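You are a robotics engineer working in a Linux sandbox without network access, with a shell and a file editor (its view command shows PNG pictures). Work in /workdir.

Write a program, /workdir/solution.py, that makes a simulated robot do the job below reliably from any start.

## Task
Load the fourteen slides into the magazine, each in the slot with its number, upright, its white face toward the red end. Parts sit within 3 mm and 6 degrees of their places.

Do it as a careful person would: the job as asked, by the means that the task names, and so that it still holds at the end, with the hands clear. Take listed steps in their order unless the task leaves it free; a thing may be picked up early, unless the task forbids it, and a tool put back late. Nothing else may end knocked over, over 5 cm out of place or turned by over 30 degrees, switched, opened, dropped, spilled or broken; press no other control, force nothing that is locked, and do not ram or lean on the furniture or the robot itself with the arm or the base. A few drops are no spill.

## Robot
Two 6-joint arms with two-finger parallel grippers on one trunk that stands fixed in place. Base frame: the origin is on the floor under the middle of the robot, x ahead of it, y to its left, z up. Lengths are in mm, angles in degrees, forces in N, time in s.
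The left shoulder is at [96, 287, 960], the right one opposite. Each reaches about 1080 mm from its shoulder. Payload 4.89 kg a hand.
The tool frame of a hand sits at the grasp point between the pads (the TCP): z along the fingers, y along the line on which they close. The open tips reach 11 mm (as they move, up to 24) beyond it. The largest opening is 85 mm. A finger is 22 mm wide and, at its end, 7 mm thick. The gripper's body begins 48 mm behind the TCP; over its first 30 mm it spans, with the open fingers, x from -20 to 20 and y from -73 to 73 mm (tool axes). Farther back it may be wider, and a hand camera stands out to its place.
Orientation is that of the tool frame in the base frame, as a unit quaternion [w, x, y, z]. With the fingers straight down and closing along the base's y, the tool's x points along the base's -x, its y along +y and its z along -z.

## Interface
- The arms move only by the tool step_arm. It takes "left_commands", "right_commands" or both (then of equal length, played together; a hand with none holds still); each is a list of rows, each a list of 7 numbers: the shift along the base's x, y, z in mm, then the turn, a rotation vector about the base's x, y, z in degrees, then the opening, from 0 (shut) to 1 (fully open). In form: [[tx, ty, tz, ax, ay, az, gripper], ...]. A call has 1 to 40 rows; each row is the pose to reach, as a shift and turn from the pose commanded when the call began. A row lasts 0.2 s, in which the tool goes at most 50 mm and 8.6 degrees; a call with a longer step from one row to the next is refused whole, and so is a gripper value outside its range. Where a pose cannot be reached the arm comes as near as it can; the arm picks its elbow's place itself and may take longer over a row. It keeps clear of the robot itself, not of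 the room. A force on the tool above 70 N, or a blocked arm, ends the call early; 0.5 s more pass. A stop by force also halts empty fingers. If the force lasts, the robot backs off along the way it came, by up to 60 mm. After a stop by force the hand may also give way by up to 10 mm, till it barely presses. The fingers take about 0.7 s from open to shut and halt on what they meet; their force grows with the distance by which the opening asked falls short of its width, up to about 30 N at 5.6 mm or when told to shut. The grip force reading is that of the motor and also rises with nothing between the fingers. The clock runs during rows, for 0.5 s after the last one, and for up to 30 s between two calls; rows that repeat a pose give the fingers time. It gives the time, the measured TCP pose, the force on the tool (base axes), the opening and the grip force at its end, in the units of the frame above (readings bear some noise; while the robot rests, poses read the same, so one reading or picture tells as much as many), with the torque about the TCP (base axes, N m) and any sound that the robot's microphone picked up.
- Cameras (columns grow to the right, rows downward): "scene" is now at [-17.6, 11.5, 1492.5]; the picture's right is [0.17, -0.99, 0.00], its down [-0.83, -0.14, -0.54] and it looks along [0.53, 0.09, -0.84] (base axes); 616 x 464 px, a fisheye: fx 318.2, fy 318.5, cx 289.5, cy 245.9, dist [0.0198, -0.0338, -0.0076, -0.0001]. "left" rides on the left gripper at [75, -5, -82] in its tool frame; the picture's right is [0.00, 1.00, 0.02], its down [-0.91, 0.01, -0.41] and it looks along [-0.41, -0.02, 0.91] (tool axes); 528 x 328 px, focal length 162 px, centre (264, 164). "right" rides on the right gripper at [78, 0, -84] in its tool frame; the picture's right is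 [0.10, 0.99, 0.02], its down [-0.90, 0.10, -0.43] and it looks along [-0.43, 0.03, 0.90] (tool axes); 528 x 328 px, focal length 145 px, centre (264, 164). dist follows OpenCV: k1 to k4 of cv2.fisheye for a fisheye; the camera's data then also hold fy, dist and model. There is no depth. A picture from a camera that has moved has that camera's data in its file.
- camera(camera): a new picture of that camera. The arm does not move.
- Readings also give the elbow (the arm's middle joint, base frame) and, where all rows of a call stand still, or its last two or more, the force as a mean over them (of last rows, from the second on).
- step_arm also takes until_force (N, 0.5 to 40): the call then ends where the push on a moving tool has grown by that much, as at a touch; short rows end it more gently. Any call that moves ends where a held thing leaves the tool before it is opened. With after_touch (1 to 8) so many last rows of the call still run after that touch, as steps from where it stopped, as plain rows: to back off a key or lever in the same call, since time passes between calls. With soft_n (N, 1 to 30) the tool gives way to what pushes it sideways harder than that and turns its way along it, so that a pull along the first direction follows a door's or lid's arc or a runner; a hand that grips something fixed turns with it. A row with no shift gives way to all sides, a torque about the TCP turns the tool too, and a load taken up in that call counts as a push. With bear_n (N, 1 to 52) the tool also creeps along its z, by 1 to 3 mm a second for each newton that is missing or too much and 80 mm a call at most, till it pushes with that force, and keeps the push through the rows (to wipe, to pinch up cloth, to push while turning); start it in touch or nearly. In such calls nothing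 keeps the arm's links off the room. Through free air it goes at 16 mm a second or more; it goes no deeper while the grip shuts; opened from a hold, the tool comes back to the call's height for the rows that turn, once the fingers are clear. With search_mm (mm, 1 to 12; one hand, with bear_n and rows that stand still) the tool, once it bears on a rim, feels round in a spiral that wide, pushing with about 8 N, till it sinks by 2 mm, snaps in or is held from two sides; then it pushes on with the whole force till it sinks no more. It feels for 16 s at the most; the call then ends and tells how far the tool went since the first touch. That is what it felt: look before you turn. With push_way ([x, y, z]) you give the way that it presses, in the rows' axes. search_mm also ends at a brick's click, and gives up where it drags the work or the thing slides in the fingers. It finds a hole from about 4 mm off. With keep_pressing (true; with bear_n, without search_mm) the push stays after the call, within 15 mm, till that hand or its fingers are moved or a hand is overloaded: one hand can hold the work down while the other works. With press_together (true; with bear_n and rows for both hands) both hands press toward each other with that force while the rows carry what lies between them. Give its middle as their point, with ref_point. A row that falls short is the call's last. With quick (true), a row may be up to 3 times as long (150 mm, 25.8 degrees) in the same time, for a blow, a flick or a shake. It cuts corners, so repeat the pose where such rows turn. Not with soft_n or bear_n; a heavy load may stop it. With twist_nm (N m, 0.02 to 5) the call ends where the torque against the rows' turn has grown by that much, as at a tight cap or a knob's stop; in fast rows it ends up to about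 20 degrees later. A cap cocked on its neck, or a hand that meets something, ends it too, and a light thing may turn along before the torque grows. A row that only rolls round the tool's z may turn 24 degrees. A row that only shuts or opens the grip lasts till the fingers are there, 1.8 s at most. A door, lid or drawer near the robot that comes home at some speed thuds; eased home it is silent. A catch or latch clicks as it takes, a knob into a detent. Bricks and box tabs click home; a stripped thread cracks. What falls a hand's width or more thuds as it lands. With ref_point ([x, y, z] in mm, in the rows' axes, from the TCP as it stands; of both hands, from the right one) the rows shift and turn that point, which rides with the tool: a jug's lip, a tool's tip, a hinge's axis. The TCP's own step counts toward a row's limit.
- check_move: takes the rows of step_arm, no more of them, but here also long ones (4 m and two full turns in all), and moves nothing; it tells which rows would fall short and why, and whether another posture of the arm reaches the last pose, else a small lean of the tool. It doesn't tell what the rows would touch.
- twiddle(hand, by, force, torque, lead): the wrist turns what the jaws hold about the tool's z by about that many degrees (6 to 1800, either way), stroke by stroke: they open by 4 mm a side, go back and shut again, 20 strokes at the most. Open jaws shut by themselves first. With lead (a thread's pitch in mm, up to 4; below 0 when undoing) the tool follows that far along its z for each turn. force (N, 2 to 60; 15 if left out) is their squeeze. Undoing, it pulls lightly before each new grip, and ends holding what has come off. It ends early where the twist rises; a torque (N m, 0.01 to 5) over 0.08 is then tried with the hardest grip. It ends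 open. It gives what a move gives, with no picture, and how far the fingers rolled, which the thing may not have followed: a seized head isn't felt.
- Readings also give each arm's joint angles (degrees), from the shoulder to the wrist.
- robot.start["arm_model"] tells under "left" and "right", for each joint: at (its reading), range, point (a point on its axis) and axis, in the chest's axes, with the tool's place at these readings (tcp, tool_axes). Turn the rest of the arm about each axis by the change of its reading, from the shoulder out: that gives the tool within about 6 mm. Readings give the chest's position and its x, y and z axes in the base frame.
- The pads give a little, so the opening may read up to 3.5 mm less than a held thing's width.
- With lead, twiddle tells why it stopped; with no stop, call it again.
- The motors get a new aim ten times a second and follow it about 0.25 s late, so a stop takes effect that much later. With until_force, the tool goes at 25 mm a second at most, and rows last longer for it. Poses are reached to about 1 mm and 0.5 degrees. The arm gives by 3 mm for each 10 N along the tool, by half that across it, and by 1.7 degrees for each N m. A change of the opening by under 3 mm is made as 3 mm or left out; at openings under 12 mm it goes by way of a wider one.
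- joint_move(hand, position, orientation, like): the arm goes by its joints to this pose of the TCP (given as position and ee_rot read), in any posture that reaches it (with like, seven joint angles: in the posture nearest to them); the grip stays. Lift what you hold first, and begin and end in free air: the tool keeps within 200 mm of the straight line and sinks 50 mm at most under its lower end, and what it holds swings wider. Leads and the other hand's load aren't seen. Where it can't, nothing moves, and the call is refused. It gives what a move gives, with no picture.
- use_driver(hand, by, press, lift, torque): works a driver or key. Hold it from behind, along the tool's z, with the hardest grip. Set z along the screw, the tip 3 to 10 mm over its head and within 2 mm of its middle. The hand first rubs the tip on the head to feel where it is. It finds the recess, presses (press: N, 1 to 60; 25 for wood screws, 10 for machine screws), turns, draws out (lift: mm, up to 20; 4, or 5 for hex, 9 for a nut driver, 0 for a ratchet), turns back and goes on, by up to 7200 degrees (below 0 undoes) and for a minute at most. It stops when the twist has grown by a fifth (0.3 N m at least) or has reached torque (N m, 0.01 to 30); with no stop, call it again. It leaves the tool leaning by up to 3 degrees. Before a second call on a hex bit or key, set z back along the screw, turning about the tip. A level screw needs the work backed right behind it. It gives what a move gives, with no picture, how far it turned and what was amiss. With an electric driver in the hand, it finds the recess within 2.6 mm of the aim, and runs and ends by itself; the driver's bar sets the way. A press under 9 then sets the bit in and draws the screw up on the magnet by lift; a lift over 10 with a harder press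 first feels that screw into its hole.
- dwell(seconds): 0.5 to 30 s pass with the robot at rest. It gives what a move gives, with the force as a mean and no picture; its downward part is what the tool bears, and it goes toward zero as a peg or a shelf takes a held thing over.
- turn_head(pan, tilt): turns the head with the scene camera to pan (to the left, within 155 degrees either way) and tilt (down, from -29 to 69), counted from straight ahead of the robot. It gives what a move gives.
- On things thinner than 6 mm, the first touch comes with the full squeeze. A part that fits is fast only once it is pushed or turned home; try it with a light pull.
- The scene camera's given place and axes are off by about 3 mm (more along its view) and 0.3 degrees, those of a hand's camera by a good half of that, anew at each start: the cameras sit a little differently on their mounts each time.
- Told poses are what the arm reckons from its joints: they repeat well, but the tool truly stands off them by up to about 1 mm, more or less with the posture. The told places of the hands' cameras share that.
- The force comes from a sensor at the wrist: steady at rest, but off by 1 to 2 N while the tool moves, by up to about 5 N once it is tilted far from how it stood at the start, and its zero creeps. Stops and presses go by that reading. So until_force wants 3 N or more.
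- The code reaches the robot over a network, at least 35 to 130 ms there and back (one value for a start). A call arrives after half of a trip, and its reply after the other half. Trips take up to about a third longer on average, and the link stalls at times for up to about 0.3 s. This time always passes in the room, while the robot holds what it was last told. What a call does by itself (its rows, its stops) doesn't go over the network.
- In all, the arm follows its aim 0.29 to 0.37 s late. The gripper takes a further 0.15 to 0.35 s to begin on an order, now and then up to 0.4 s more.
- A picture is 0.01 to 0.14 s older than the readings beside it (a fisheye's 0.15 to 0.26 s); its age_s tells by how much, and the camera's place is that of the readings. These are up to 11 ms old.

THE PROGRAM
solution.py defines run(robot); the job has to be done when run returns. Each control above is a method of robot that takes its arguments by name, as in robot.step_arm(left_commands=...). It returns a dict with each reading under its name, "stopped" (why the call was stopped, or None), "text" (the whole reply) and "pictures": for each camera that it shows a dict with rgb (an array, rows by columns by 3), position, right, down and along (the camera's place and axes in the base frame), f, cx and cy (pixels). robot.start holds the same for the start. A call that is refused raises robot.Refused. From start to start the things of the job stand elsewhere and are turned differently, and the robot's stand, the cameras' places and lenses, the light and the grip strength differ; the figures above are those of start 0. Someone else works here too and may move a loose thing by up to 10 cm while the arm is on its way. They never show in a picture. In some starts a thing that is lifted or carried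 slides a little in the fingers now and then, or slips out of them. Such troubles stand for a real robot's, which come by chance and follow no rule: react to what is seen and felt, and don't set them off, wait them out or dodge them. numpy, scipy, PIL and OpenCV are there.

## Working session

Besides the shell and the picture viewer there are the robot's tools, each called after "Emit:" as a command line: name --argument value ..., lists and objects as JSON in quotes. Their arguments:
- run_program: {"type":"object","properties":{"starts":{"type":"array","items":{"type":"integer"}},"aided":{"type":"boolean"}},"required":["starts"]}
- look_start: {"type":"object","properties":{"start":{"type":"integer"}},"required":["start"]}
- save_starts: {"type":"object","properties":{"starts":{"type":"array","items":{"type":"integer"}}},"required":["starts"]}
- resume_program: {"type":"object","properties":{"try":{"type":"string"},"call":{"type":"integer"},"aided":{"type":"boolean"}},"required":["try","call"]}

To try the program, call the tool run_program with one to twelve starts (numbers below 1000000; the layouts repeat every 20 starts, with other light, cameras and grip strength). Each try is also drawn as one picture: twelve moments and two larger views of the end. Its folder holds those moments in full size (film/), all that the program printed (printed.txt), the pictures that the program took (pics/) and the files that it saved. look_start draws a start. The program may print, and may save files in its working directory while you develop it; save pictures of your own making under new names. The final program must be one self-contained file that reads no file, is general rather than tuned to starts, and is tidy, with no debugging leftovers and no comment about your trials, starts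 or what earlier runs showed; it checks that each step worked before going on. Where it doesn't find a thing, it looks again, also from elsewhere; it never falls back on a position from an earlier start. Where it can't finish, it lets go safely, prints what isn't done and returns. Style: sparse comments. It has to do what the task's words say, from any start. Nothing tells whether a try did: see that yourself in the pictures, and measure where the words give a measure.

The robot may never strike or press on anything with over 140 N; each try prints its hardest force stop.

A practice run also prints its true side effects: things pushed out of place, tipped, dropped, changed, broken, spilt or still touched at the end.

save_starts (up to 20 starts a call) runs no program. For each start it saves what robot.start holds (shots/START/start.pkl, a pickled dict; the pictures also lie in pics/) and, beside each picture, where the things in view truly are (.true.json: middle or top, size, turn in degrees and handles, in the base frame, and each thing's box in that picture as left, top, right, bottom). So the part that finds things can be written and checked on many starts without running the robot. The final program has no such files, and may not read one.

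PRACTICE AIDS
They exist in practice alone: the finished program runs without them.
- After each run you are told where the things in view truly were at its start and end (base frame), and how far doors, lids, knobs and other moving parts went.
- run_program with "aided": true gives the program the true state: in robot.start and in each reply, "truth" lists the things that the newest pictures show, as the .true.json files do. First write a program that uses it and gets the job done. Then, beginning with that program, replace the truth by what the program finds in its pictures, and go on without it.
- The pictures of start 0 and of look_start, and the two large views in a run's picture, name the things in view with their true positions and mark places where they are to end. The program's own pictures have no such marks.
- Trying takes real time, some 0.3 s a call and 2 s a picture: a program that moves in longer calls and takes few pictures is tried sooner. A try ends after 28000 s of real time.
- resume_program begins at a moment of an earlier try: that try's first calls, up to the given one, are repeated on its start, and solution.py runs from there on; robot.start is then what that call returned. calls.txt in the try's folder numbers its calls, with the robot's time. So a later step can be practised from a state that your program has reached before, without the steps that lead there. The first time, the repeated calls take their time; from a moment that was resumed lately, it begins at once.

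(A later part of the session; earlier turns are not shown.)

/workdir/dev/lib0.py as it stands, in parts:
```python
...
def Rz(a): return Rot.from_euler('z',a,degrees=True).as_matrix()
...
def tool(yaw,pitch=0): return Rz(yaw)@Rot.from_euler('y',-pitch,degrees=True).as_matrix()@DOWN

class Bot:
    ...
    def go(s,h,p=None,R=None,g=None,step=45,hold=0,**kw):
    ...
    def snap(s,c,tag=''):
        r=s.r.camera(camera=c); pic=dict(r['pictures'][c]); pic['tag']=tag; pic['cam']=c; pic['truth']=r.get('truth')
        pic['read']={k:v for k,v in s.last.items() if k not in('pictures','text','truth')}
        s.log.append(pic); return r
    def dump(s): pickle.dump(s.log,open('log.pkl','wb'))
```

View /workdir/m1.png

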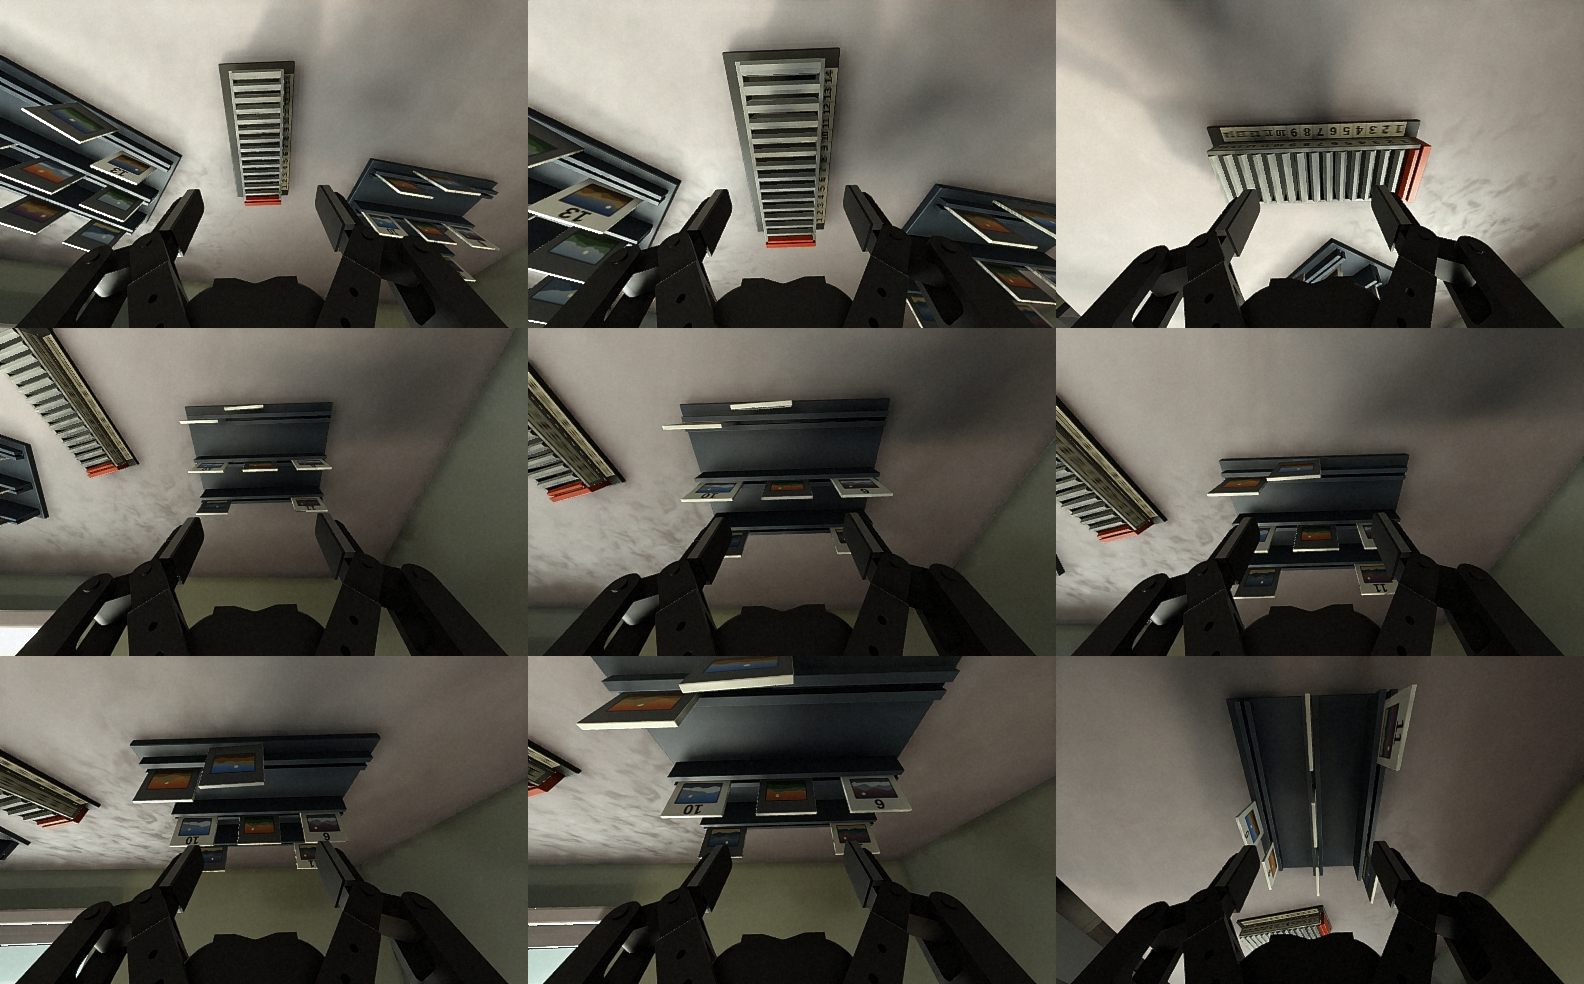

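```bash
cd /workdir && python3 -c "
import pickle,cv2,numpy as np
L=pickle.load(open('runs/002_start1/log.pkl','rb'))
ims=[p['rgb'][:,:,::-1] for p in L]
def z(im,x,y,w,h,k): return cv2.resize(im[y:y+h,x:x+w],None,fx=k,fy=k,interpolation=cv2.INTER_CUBIC)
g=lambda im:(255*(im/255.)**0.7).astype(np.uint8)
a=np.hstack([z(ims[1],140,35,260,220,3),z(ims[2],135,50,260,220,3)])
b=np.hstack([z(ims[6],125,40,260,220,3),z(ims[7],125,0,260,220,3)])
cv2.imwrite('m1.png',g(np.vstack([a,b])))
"
```

```text
(no output)
```

View /workdir/m1.png

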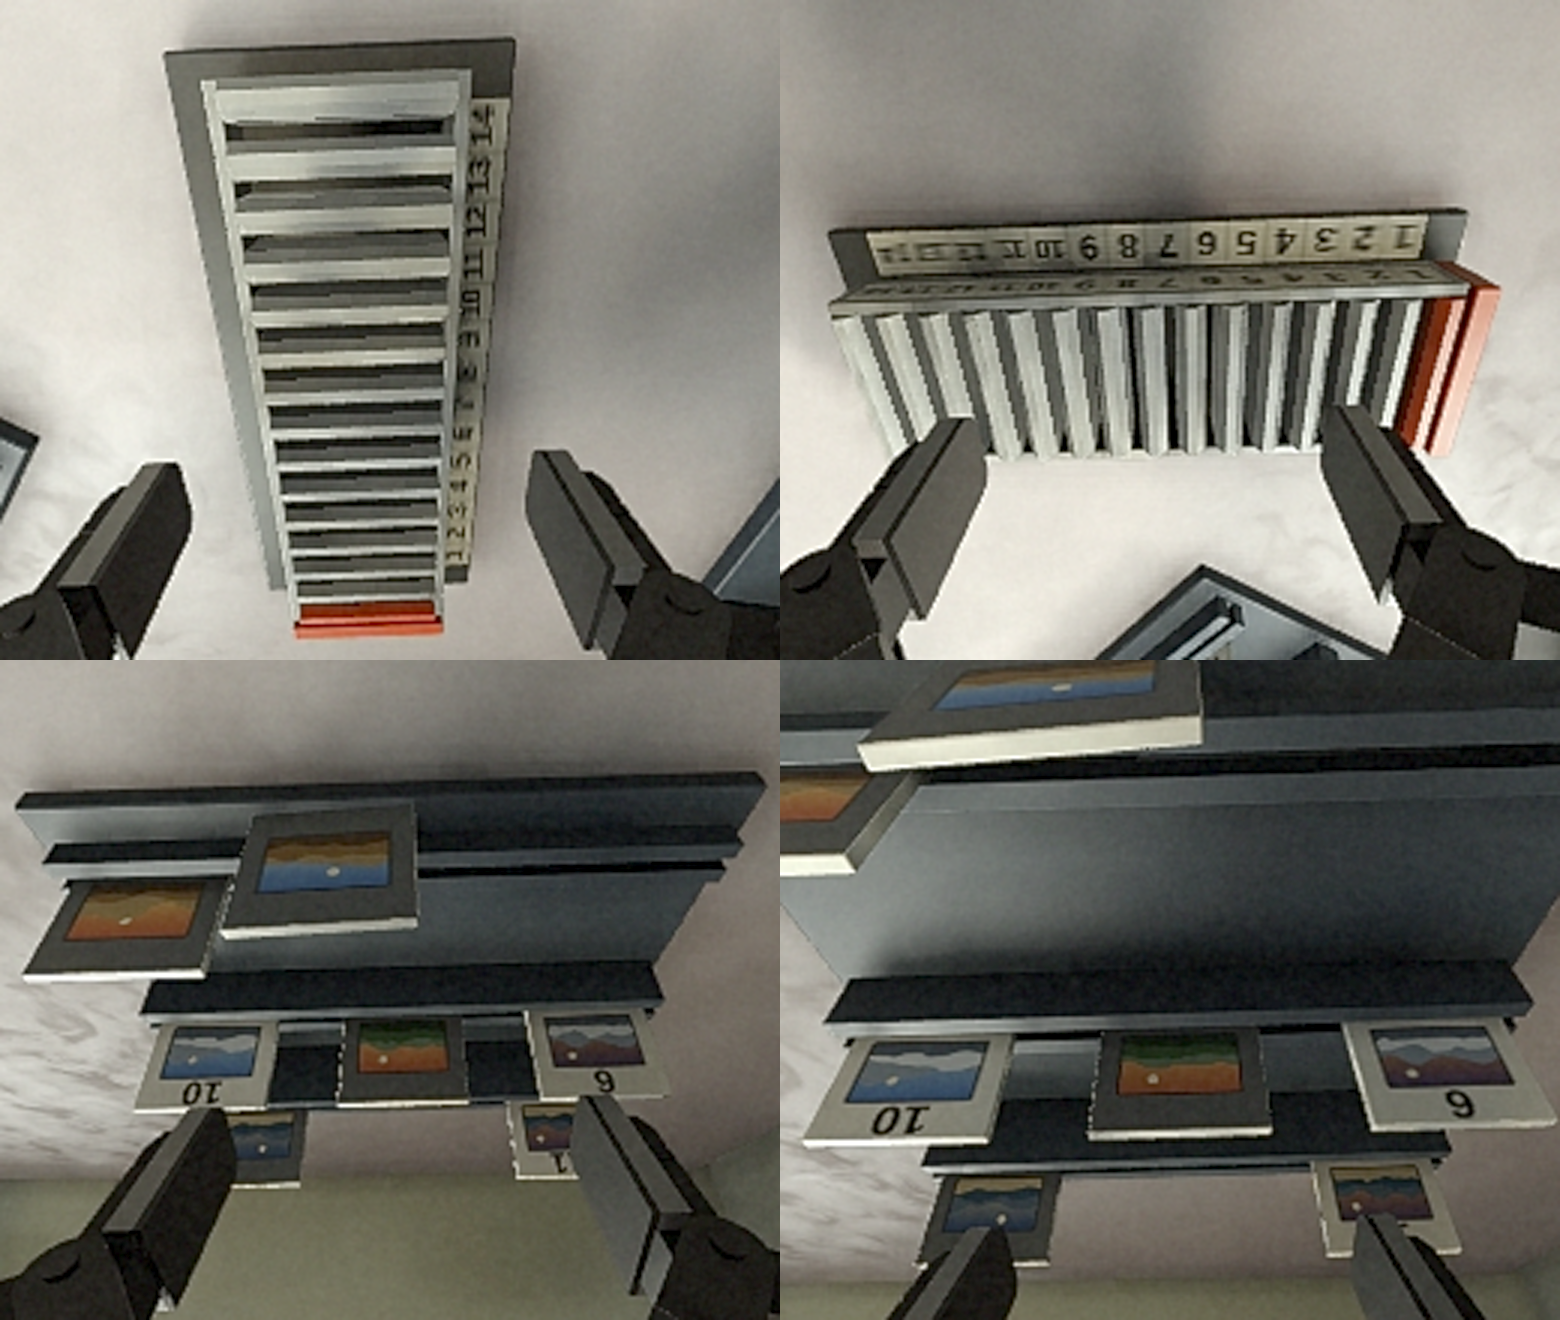

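View /workdir/runs/002_start1/film.png

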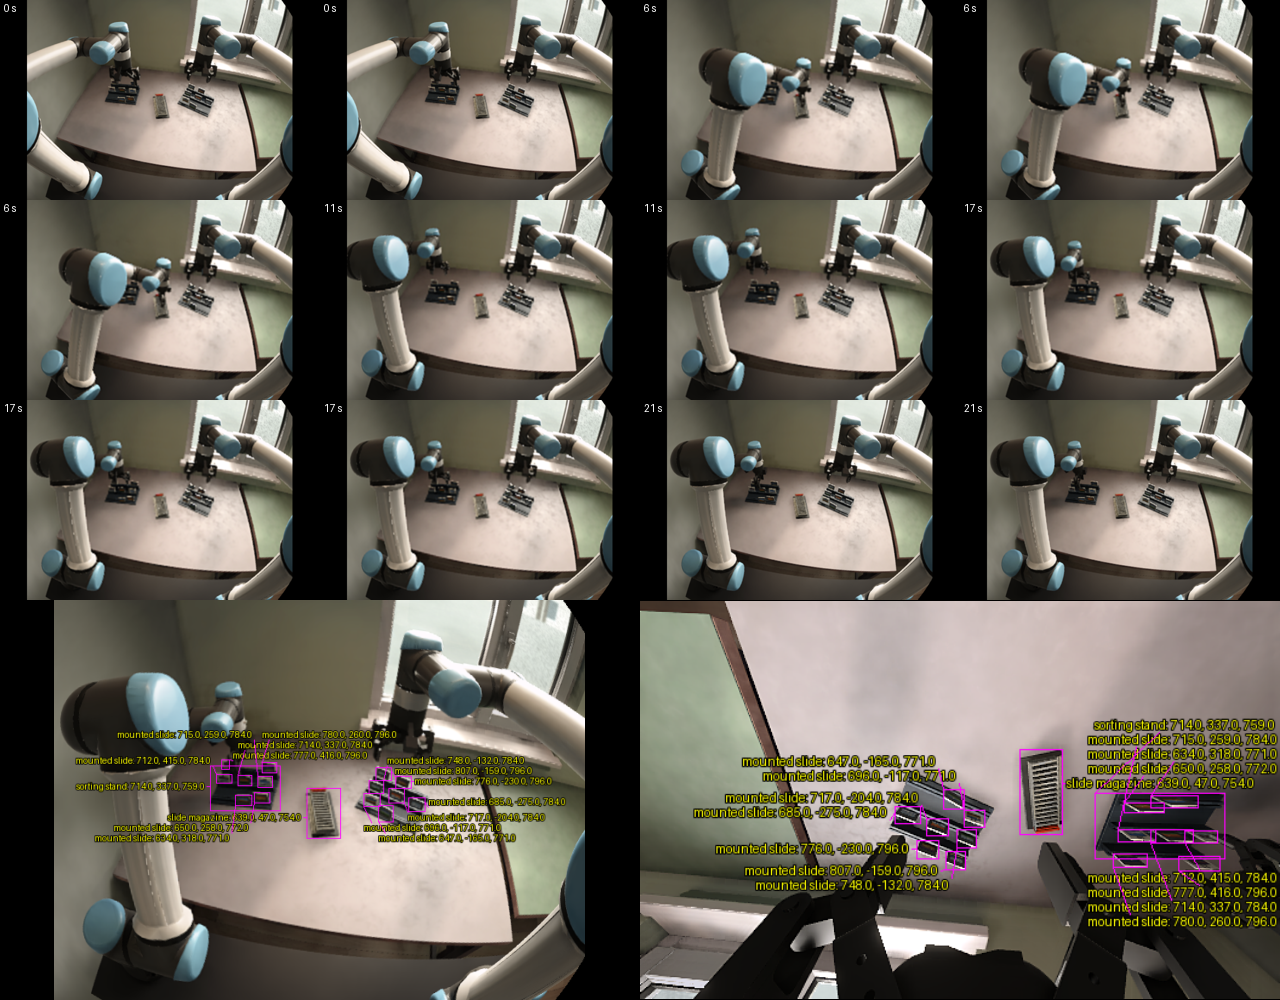

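```bash
cd /workdir && cat > dev/ex2.py <<'EOF'
def run(robot):
    b=Bot(robot)
    T=robot.start['truth']
    mag=[t for t in T if t['name']=='slide magazine'][0]
    h='right'
    b.go('left',[450,480,1050])
    c=np.array(mag['centre']); y=mag['yaw']; top=mag['foot_top_z'][1]
    cam=b.R[h].T@(robot.start['pictures'][h]['position']-b.p[h])
    def view(off,yaw,pitch=0,dz=22):
        R=tool(y+yaw,pitch); p=c+Rz(y)@np.array([*off,0])-R@cam; p[2]=top+dz
        b.go(h,b.p[h]+[0,0,30]); b.go(h,p+[0,0,30],R); b.go(h,p,R,hold=2); b.snap(h,'mag')
    for x in (-110,-72,-36,0,36,72): view([x,0],0)
    view([-150,0],0,30,30)
    for x in (-66,0,66):
        view([x,0],90); view([x,-60],90)
    view([0,-110],90,35,30); view([-70,-110],90,35,30)
    view([0,0],0)
    for x in (-66,0,66):
        view([x,0],-90); view([x,60],-90)
    view([0,110],-90,35,30)
    view([0,0],0,0,100)
    b.go(h,[480,-100,top+80],tool(0))
    for g in (1,.8,.7,50/85,.3,0):
        r=b.go(h,g=g,hold=3); print(g,r[h+'_width']); b.snap(h,'fing')
    b.dump()
EOF
cat dev/lib0.py dev/ex2.py > solution.py
```

```text
(no output)
```

Emit:
run_program --starts '[2]' --aided true

```text
start 2: the program ran to its end; ended at 112 s after 110 calls; force stops 0; side effects: none; picture: runs/003_start2/film.png
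truly, at the start (base frame, mm): slide magazine middle [609.0, 61.0, 749.0], turned 3.0 degrees; mounted slide middle [777.0, 191.0, 780.0], turned -70.0 degrees; mounted slide middle [634.0, -181.0, 780.0], turned 49.0 degrees; mounted slide middle [583.0, -241.0, 780.0], turned -131.0 degrees; mounted slide middle [722.0, 337.0, 780.0], turned -70.0 degrees; mounted slide middle [592.0, -151.0, 767.0], turned 58.0 degrees; mounted slide middle [625.0, -72.0, 767.0], turned 43.0 degrees; mounted slide middle [734.0, -165.0, 792.0], turned -131.0 degrees; mounted slide middle [783.0, 360.0, 792.0], turned 110.0 degrees; mounted slide middle [677.0, 236.0, 767.0], turned -71.0 degrees; mounted slide middle [683.0, -224.0, 792.0], turned -131.0 degrees; mounted slide middle [728.0, 176.0, 767.0], turned 108.0 degrees; mounted slide middle [838.0, 214.0, 792.0], turned -70.0 degrees; mounted slide middle [750.0, 264.0, 780.0], turned 110.0 degrees; mounted slide middle [685.0, -122.0, 780.0], turned -131.0 degrees; sorting stand middle [634.0, -181.0, 755.0], turned -131.0 degrees
truly, at the end (base frame, mm): slide magazine middle [609.0, 61.0, 749.0], turned 3.0 degrees; mounted slide middle [777.0, 191.0, 780.0], turned -70.0 degrees; mounted slide middle [634.0, -181.0, 780.0], turned 49.0 degrees; mounted slide middle [583.0, -241.0, 780.0], turned -131.0 degrees; mounted slide middle [722.0, 337.0, 780.0], turned -70.0 degrees; mounted slide middle [592.0, -151.0, 767.0], turned 58.0 degrees; mounted slide middle [625.0, -72.0, 767.0], turned 43.0 degrees; mounted slide middle [734.0, -165.0, 792.0], turned -131.0 degrees; mounted slide middle [783.0, 360.0, 792.0], turned 110.0 degrees; mounted slide middle [677.0, 236.0, 767.0], turned -71.0 degrees; mounted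 slide middle [683.0, -224.0, 792.0], turned -131.0 degrees; mounted slide middle [728.0, 176.0, 767.0], turned 108.0 degrees; mounted slide middle [838.0, 214.0, 792.0], turned -70.0 degrees; mounted slide middle [750.0, 264.0, 780.0], turned 110.0 degrees; mounted slide middle [685.0, -122.0, 780.0], turned -131.0 degrees; sorting stand middle [634.0, -181.0, 755.0], turned -131.0 degrees
1 85.3
0.8 68.0
0.7 60.1
0.5882352941176471 50.0
0.3 25.2
0 0.0
```

```bash
cd /workdir && cat > dev/vis.py <<'EOF'
import pickle,cv2,numpy as np
def z(im,x,y,w,h,k): return cv2.resize(im[y:y+h,x:x+w],None,fx=k,fy=k,interpolation=cv2.INTER_CUBIC)
def grid(ims,n,name='m1.png',gamma=1,rgb=True):
    H=max(i.shape[0] for i in ims); W=max(i.shape[1] for i in ims)
    out=np.zeros((H*((len(ims)+n-1)//n),W*n,3),np.uint8)
    for k,i in enumerate(ims):
        if i.ndim==2: i=np.dstack([i]*3)
        out[k//n*H:k//n*H+i.shape[0],k%n*W:k%n*W+i.shape[1]]=np.clip(i,0,255)
    if gamma!=1: out=(255*(out/255.)**gamma).astype(np.uint8)
    cv2.imwrite('/workdir/'+name,out[:,:,::-1] if rgb else out)
def proj(p,X):
    d=np.asarray(X,float)-p['position']; zc=d@p['along']
    return np.stack([p['cx']+p['f']*(d@p['right'])/zc,p['cy']+p['f']*(d@p['down'])/zc],-1)
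def ortho(p,o,u,v,ur,vr,res):
    U,V=np.meshgrid(np.arange(ur[0],ur[1],res),np.arange(vr[0],vr[1],res))
    q=proj(p,o+U[...,None]*u+V[...,None]*v).astype(np.float32)
    return cv2.remap(p['rgb'],q[...,0],q[...,1],cv2.INTER_CUBIC)
EOF
python3 -c "
import sys; sys.path.insert(0,'dev')
from vis import *
L=pickle.load(open('runs/003_start2/log.pkl','rb'))
print(len(L))
grid([z(L[i]['rgb'],100,0,328,260,1.6) for i in (0,1,2,3,5,6,7,9,11,13,14,21)],3,gamma=.8)
"
```

```text
30
```

View /workdir/m1.png

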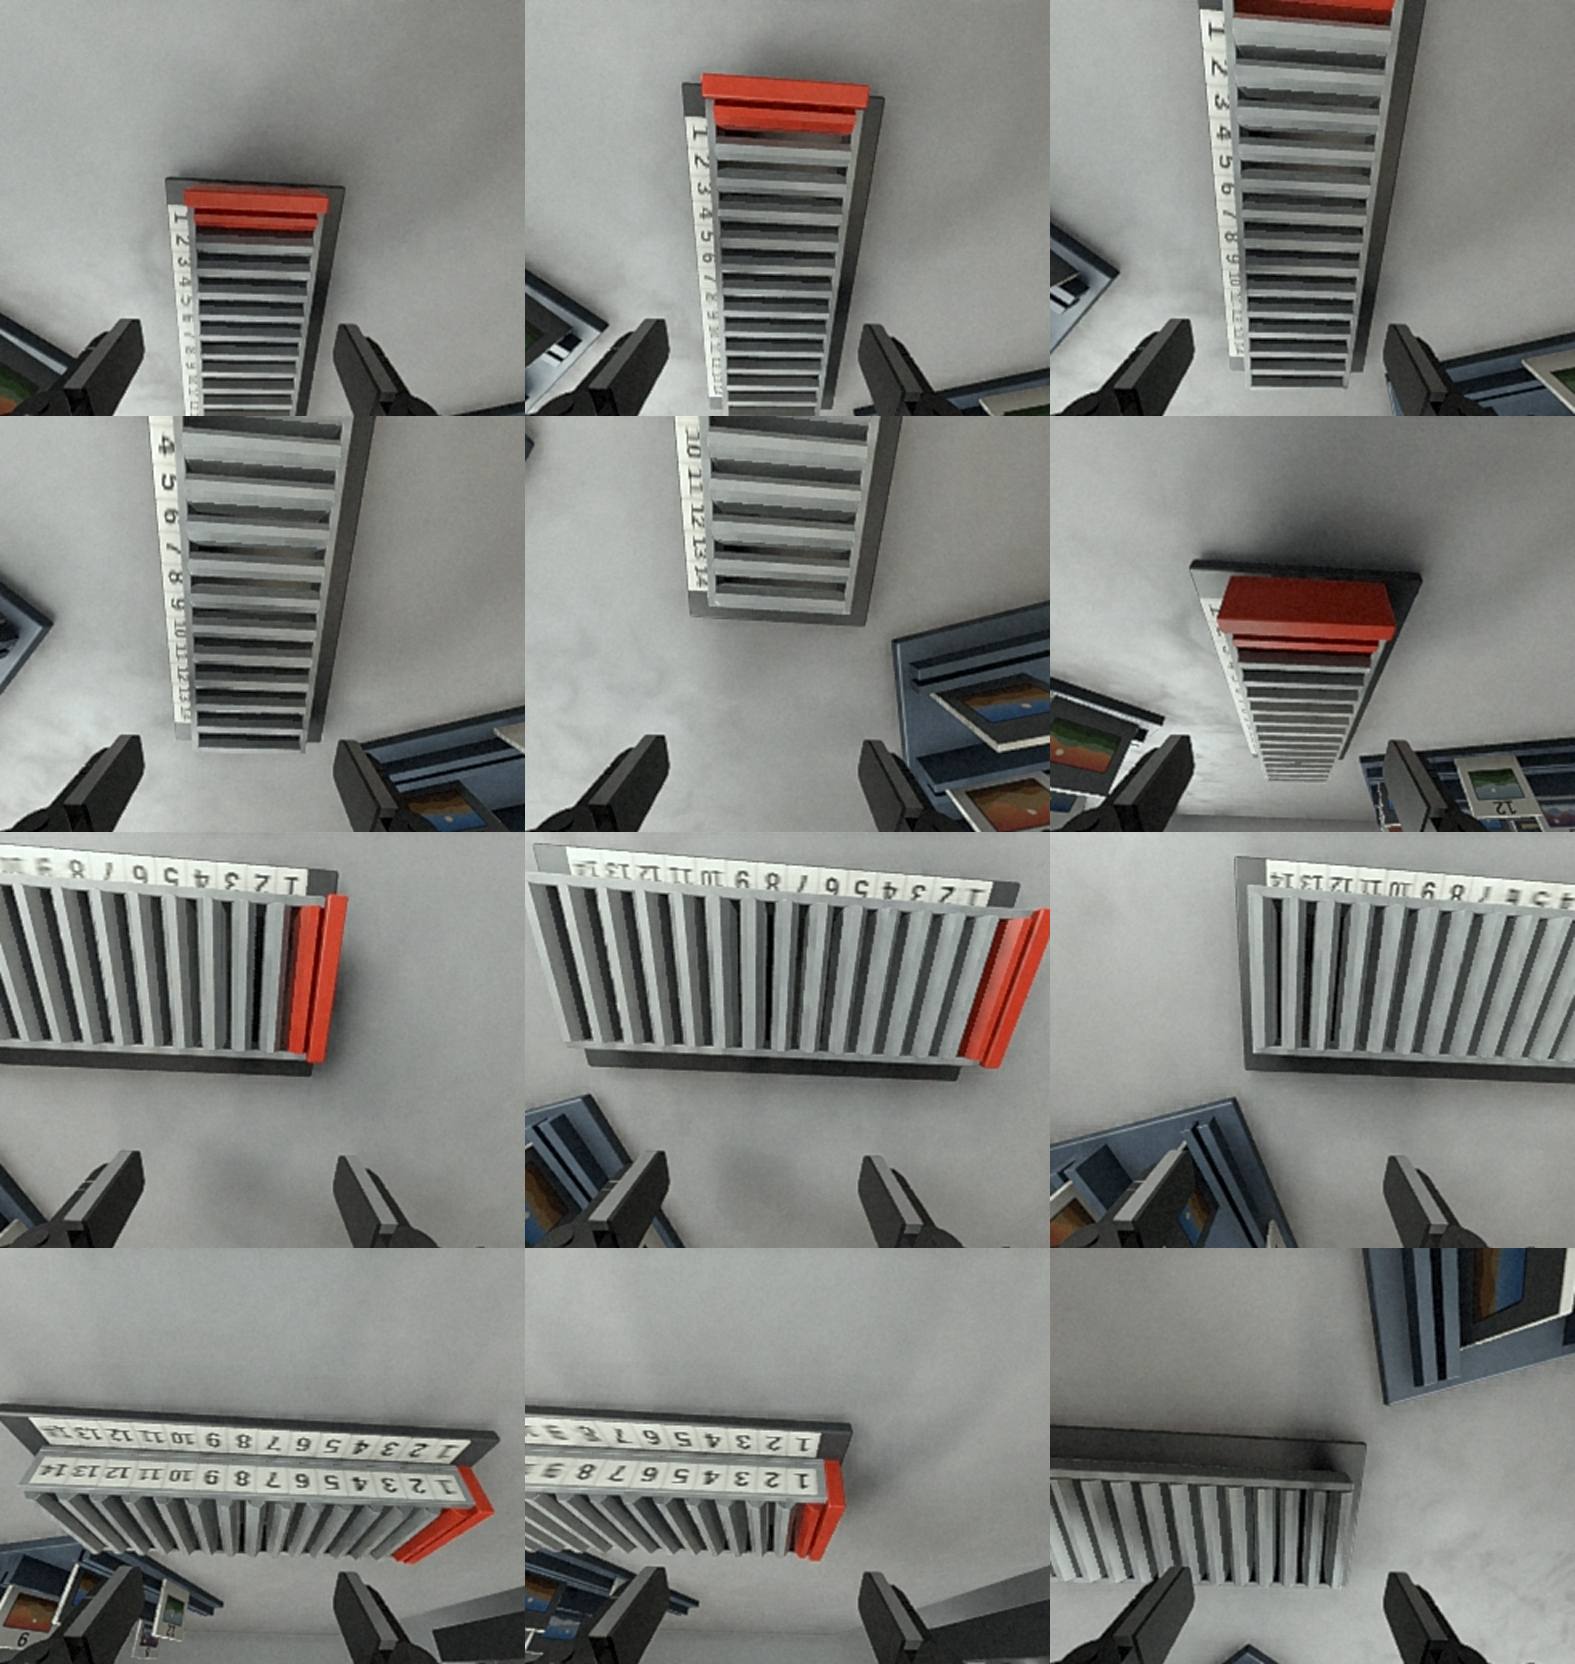

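```bash
cd /workdir && cat >> dev/vis.py <<'EOF'
def ticks(im,ur,vr,res,step=10):
    im=im.copy()
    for u in np.arange(np.ceil(ur[0]/step)*step,ur[1],step):
        x=int(round((u-ur[0])/res)); cv2.putText(im,'%d'%u,(x-8,10),0,.35,(255,255,0),1)
        for v in np.arange(np.ceil(vr[0]/step)*step,vr[1],step):
            y=int(round((v-vr[0])/res)); cv2.drawMarker(im,(x,y),(0,255,255),0,5,1)
    for v in np.arange(np.ceil(vr[0]/step)*step,vr[1],step):
        y=int(round((v-vr[0])/res)); cv2.putText(im,'%d'%v,(0,y+4),0,.35,(255,255,0),1)
    return im
EOF
python3 -c "
import sys; sys.path.insert(0,'dev')
from vis import *
from lib0 import *
L=pickle.load(open('runs/003_start2/log.pkl','rb'))
R=Rz(3); o=np.array([609,61,733.])
ims=[]
for i,zz in ((9,5),(9,29)):
    ur,vr=(-105,105),(-50,50)
    ims.append(ticks(ortho(L[i],o+[0,0,zz],R[:,0],R[:,1],ur,vr,1/7),ur,vr,1/7))
ur,vr=(-105,105),(-20,60)
ims.append(ticks(ortho(L[13],o+R@[0,-26,0],R[:,0],R[:,2],ur,vr,1/7),ur,vr,1/7))
grid(ims,1,gamma=.8)
"
```

```text
(no output)
```

View /workdir/m1.png

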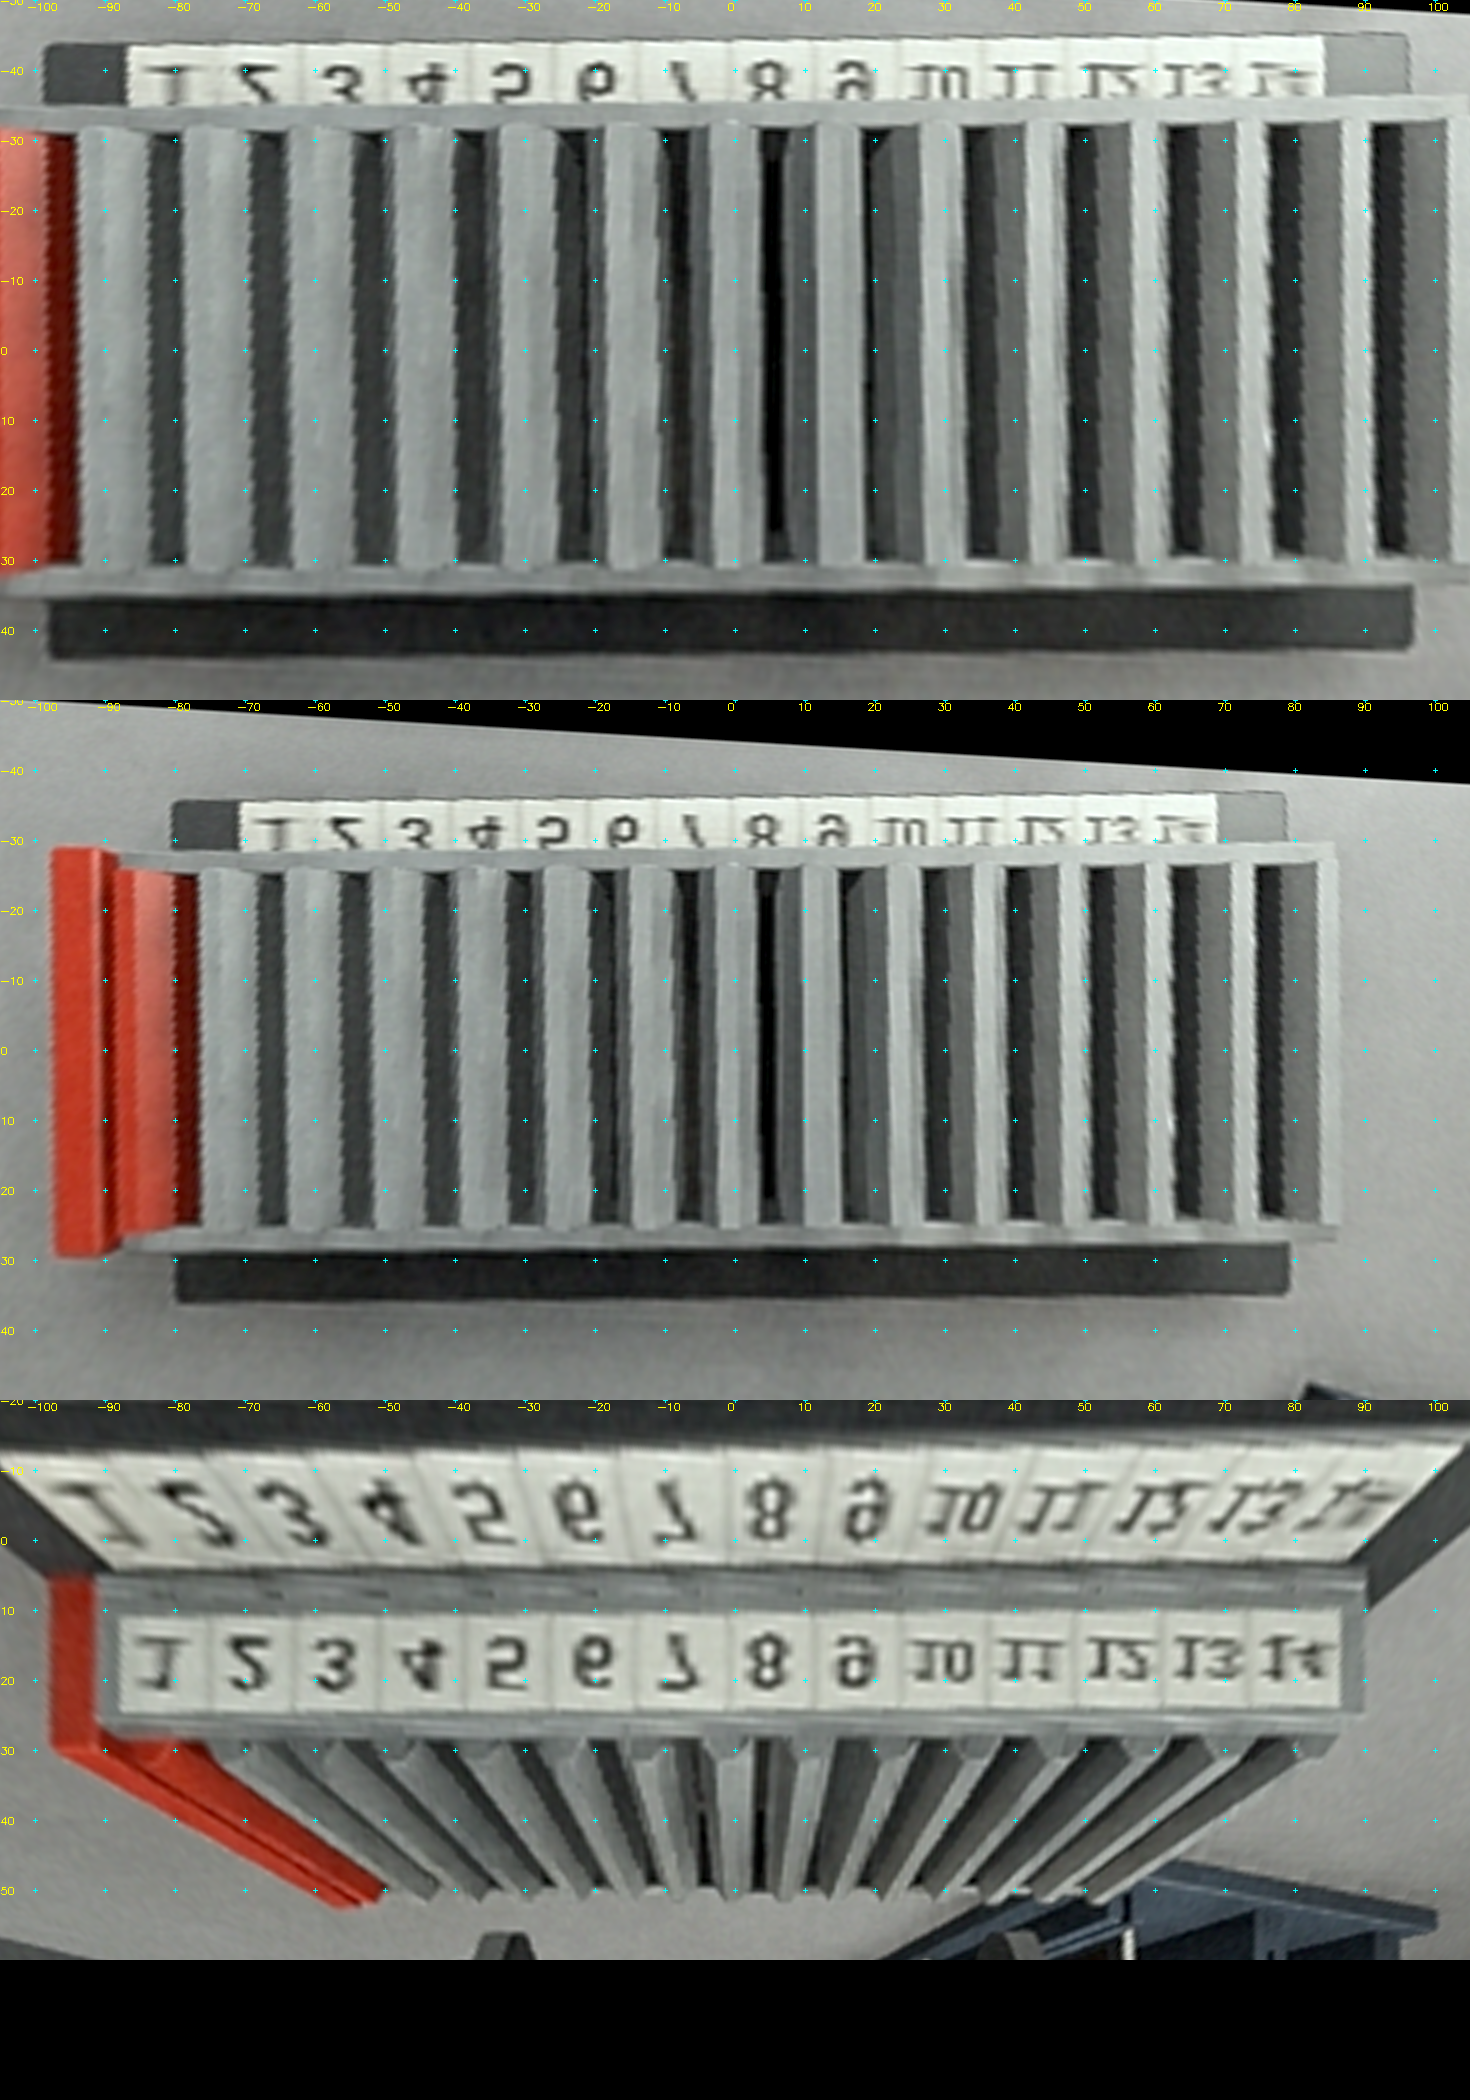

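Emit:
save_starts --starts '[20,21,22,23,24,25,26,27,28,29,40,41,42,43,44,45,46,47,48,49]'

```text
shots/20: start.pkl, pics/000_scene.true.json, pics/000_right.true.json, pics/000_left.true.json
shots/21: start.pkl, pics/000_scene.true.json, pics/000_right.true.json, pics/000_left.true.json
shots/22: start.pkl, pics/000_scene.true.json, pics/000_right.true.json, pics/000_left.true.json
shots/23: start.pkl, pics/000_scene.true.json, pics/000_right.true.json, pics/000_left.true.json
shots/24: start.pkl, pics/000_scene.true.json, pics/000_right.true.json, pics/000_left.true.json
shots/25: start.pkl, pics/000_scene.true.json, pics/000_right.true.json, pics/000_left.true.json
shots/26: start.pkl, pics/000_scene.true.json, pics/000_right.true.json, pics/000_left.true.json
shots/27: start.pkl, pics/000_scene.true.json, pics/000_right.true.json, pics/000_left.true.json
shots/28: start.pkl, pics/000_scene.true.json, pics/000_right.true.json, pics/000_left.true.json
shots/29: start.pkl, pics/000_scene.true.json, pics/000_right.true.json, pics/000_left.true.json
shots/40: start.pkl, pics/000_scene.true.json, pics/000_right.true.json, pics/000_left.true.json
shots/41: start.pkl, pics/000_scene.true.json, pics/000_right.true.json, pics/000_left.true.json
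shots/42: start.pkl, pics/000_scene.true.json, pics/000_right.true.json, pics/000_left.true.json
shots/43: start.pkl, pics/000_scene.true.json, pics/000_right.true.json, pics/000_left.true.json
shots/44: start.pkl, pics/000_scene.true.json, pics/000_right.true.json, pics/000_left.true.json
shots/45: start.pkl, pics/000_scene.true.json, pics/000_right.true.json, pics/000_left.true.json
shots/46: start.pkl, pics/000_scene.true.json, pics/000_right.true.json, pics/000_left.true.json
shots/47: start.pkl, pics/000_scene.true.json, pics/000_right.true.json, pics/000_left.true.json
shots/48: start.pkl, pics/000_scene.true.json, pics/000_right.true.json, pics/000_left.true.json
shots/49: start.pkl, pics/000_scene.true.json, pics/000_right.true.json, pics/000_left.true.json
```

```bash
cd /workdir && python3 -c "
import json,cv2,numpy as np,pickle
for s in (0,20,40,1,21,41,8,28,48):
    th={}
    for c in ['scene','left','right']:
        for t in json.load(open(f'shots/{s}/pics/000_{c}.true.json'))['things']:
            th[(t['name'],tuple(t['centre']))]=t
    d=pickle.load(open(f'shots/{s}/start.pkl','rb'))
    print('---',s,d['left_position'],d['right_position'],d['head pan, tilt'],[d['pictures'][c]['f'] for c in ['scene','left','right']])
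    print([(t['name'],t['centre'],t['yaw'],t['size']) for t in th.values() if t['name']!='mounted slide'])
    print(sorted([tuple(map(int,(*t['centre'],t['yaw'],t['tilt']))) for t in th.values() if t['name']=='mounted slide']))
"
```

```text
--- 0 [598.0, 428.4, 1024.3] [441.6, -496.8, 1012.3] [9.6, 57.5] [318.2, 161.7, 145.1]
[('slide magazine', [772.0, 113.0, 756.0], -178.0, [194.0, 88.0, 33.0]), ('sorting stand', [847.0, 486.0, 761.0], -121.0, [230.0, 170.0, 44.0])]
[(751, 453, 774, 59, 0), (786, 538, 773, -115, 0), (807, 419, 786, 59, 0), (810, -75, 773, -114, 0), (847, -179, 786, 63, 0), (847, 486, 786, -121, 0), (858, -11, 774, 64, 0), (863, 386, 798, 59, 0), (882, -109, 786, 63, 0), (888, 553, 786, 59, 0), (916, -39, 786, -116, 0), (940, -138, 798, -117, 0), (943, 519, 798, 59, 0), (975, -68, 798, -116, 0)]
--- 20 [490.8, 438.6, 1082.3] [646.6, -50.1, 990.1] [11.9, 43.1] [335.5, 152.1, 162.9]
[('slide magazine', [772.0, 113.0, 756.0], -178.0, [194.0, 88.0, 33.0]), ('sorting stand', [882.0, -109.0, 761.0], -116.0, [230.0, 170.0, 44.0])]
[(751, 453, 774, 59, 0), (786, 538, 773, -115, 0), (807, 419, 786, 59, 0), (810, -75, 773, -114, 0), (847, -179, 786, 63, 0), (847, 486, 786, -121, 0), (858, -11, 774, 64, 0), (863, 386, 798, 59, 0), (882, -109, 786, 63, 0), (888, 553, 786, 59, 0), (916, -39, 786, -116, 0), (940, -138, 798, -117, 0), (943, 519, 798, 59, 0), (975, -68, 798, -116, 0)]
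--- 40 [508.4, 401.0, 1049.8] [558.0, -45.6, 1083.5] [10.9, 41.7] [339.0, 146.8, 165.0]
[('slide magazine', [772.0, 113.0, 756.0], -178.0, [194.0, 88.0, 33.0])]
[(751, 453, 774, 59, 0), (786, 538, 773, -115, 0), (807, 419, 786, 59, 0), (810, -75, 773, -114, 0), (847, -179, 786, 63, 0), (847, 486, 786, -121, 0), (858, -11, 774, 64, 0), (863, 386, 798, 59, 0), (882, -109, 786, 63, 0), (888, 553, 786, 59, 0), (916, -39, 786, -116, 0), (940, -138, 798, -117, 0), (943, 519, 798, 59, 0), (975, -68, 798, -116, 0)]
--- 1 [515.4, 218.3, 1038.6] [546.2, -128.5, 1082.1] [8.2, 46.5] [342.0, 153.6, 151.4]
[('slide magazine', [639.0, 47.0, 754.0], -166.0, [194.0, 88.0, 33.0]), ('sorting stand', [714.0, 337.0, 759.0], -89.0, [230.0, 170.0, 44.0])]
[(634, 318, 771, 93, 0), (647, -165, 771, 58, 0), (650, 258, 772, 91, 0), (685, -275, 784, 67, 0), (696, -117, 771, -110, 0), (712, 415, 784, -89, 0), (714, 337, 784, 91, 0), (715, 259, 784, -90, 0), (717, -204, 784, 67, 0), (748, -132, 784, 66, 0), (776, -230, 796, 66, 0), (777, 416, 796, -89, 0), (780, 260, 796, 90, 0), (807, -159, 796, 66, 0)]
--- 21 [628.4, 289.6, 1059.9] [531.8, -176.5, 993.8] [0.0, 56.4] [315.0, 151.7, 143.8]
[('slide magazine', [639.0, 47.0, 754.0], -166.0, [194.0, 88.0, 33.0]), ('sorting stand', [716.0, -204.0, 759.0], -114.0, [230.0, 170.0, 44.0])]
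[(634, 317, 771, 93, 0), (647, -165, 771, 58, 0), (650, 258, 772, 91, 0), (685, -275, 784, 67, 0), (696, -118, 771, -110, 0), (712, 415, 784, -89, 0), (714, 337, 784, 91, 0), (715, 259, 784, -90, 0), (716, -204, 784, 67, 0), (748, -133, 784, 66, 0), (776, -230, 796, 66, 0), (777, 416, 796, -89, 0), (780, 260, 796, 90, 0), (807, -159, 796, 66, 0)]
--- 41 [512.8, 225.9, 1090.1] [589.2, -234.1, 1015.2] [0.5, 46.6] [327.8, 143.4, 160.3]
[('slide magazine', [639.0, 47.0, 754.0], -166.0, [194.0, 88.0, 33.0]), ('sorting stand', [716.0, -204.0, 759.0], -114.0, [230.0, 170.0, 44.0])]
[(634, 317, 771, 93, 0), (647, -165, 771, 58, 0), (650, 258, 772, 91, 0), (685, -275, 784, 67, 0), (696, -118, 771, -110, 0), (712, 415, 784, -89, 0), (714, 337, 784, 91, 0), (715, 259, 784, -90, 0), (716, -204, 784, 67, 0), (748, -133, 784, 66, 0), (776, -230, 796, 66, 0), (777, 416, 796, -89, 0), (780, 260, 796, 90, 0), (807, -159, 796, 66, 0)]
--- 8 [504.7, 242.9, 1033.9] [628.1, -125.0, 1025.8] [2.3, 43.8] [311.8, 161.7, 144.8]
[('slide magazine', [703.0, 55.0, 766.0], -9.0, [194.0, 88.0, 33.0]), ('sorting stand', [828.0, -229.0, 772.0], -91.0, [230.0, 170.0, 44.0])]
[(749, -150, 784, -91, 0), (753, -247, 784, -89, 0), (789, 283, 784, 87, 0), (812, 196, 785, 96, 0), (827, -307, 797, 89, 0), (828, -229, 797, -91, 0), (830, -151, 797, -91, 0), (862, 357, 797, -84, 0), (869, 279, 797, 96, 0), (877, 202, 797, -84, 0), (893, -230, 809, -91, 0), (895, -152, 809, 89, 0), (926, 363, 809, -84, 0), (941, 208, 809, 96, 0)]
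--- 28 [407.1, 243.3, 975.4] [414.5, -573.9, 1144.1] [5.6, 44.6] [354.6, 168.1, 155.0]
[('slide magazine', [703.0, 55.0, 766.0], -9.0, [194.0, 88.0, 33.0])]
[(749, -150, 784, -91, 0), (753, -247, 784, -89, 0), (789, 283, 784, 87, 0), (812, 196, 785, 96, 0), (827, -307, 797, 89, 0), (828, -229, 797, -91, 0), (830, -151, 797, -91, 0), (862, 357, 797, -84, 0), (869, 279, 797, 96, 0), (877, 202, 797, -84, 0), (893, -230, 809, -91, 0), (895, -152, 809, 89, 0), (926, 363, 809, -84, 0), (941, 208, 809, 96, 0)]
--- 48 [483.8, 283.0, 975.1] [536.7, -161.6, 1096.7] [-19.9, 42.0] [328.2, 141.6, 172.0]
[('slide magazine', [703.0, 55.0, 766.0], -9.0, [194.0, 88.0, 33.0]), ('sorting stand', [869.0, 279.0, 772.0], -84.0, [230.0, 170.0, 44.0])]
[(749, -150, 784, -91, 0), (753, -247, 784, -89, 0), (789, 283, 784, 87, 0), (812, 196, 785, 96, 0), (827, -307, 797, 89, 0), (828, -229, 797, -91, 0), (830, -151, 797, -91, 0), (862, 357, 797, -84, 0), (869, 279, 797, 96, 0), (877, 202, 797, -84, 0), (893, -230, 809, -91, 0), (895, -152, 809, 89, 0), (926, 363, 809, -84, 0), (941, 208, 809, 96, 0)]
```

```bash
cd /workdir && cat > dev/ex3.py <<'EOF'
def wrap(a): return (a+180)%360-180
def run(robot):
    b=Bot(robot)
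    T=robot.start['truth']
    mag=[t for t in T if t['name']=='slide magazine'][0]
    S=[t for t in T if t['name']=='mounted slide']
    c=np.array(mag['centre']); c[2]=mag['foot_top_z'][0]; my=mag['yaw']
    k=0
    for h in ('left','right'):
        o='right' if h=='left' else 'left'; sg=1 if h=='left' else -1
        b.go(o,[450,-sg*380,1000],tool(0))
        for t in sorted(S,key=lambda t:t['centre'][2]):
            s=np.array(t['centre'])
            if (s[1]-c[1])*sg<0: continue
            y=(t['yaw']+180)%180-90
            top=s[2]+25
            b.go(h,[s[0],s[1],c[2]+170],tool(y),g=62/85)
            b.go(h,[s[0],s[1],top+45],hold=1); b.snap(h,'hover')
            b.go(h,[s[0],s[1],top+21.5-11],step=15)
            r=b.go(h,g=0.5,hold=1); w0=r[h+'_width']; gf=r[h+'_grip_force']
            b.go(h,[s[0],s[1],top+40],step=10)
            r=b.go(h,[s[0],s[1],c[2]+170],hold=1); r2=b.snap(h,'held')
            print(k,'w',w0,r[h+'_width'],gf,r[h+'_position'],[(u['centre'],u['yaw'],u['tilt']) for u in r2['truth'] if u['centre'][2]>c[2]+90])
            p=c+Rz(my)@[(k-6.5)*12.2,0,0]; y=(my+90)%180-90
            b.go(h,p+[0,0,170],tool(y))
            b.go(h,p+[0,0,36+60.5],hold=1); b.snap(h,'pre')
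            r=b.go(h,p+[0,0,55+21.5+3],until_force=5,step=5)
            print('  ins',np.round(r[h+'_position']-p,1),r[h+'_ft_force'])
            b.snap(h,'in')
            r=b.go(h,g=60/85,hold=1)
            b.go(h,p+[0,0,110],hold=1); r2=b.snap(h,'post')
            for u in r2['truth']:
                if np.linalg.norm(u['centre'][:2]-p[:2])<8 or u['name']=='slide magazine': print('  ',u['name'],np.round(Rz(-my)@(u['centre']-c),1),u['yaw'],u['tilt'],u['foot_top_z'])
            b.go(h,p+[0,0,170])
            k+=1
    b.go(h,c+[0,0,120],tool(my+90)); b.snap(h,'end')
    b.dump()
EOF
cat dev/lib0.py dev/ex3.py > solution.py
```

```text
(no output)
```

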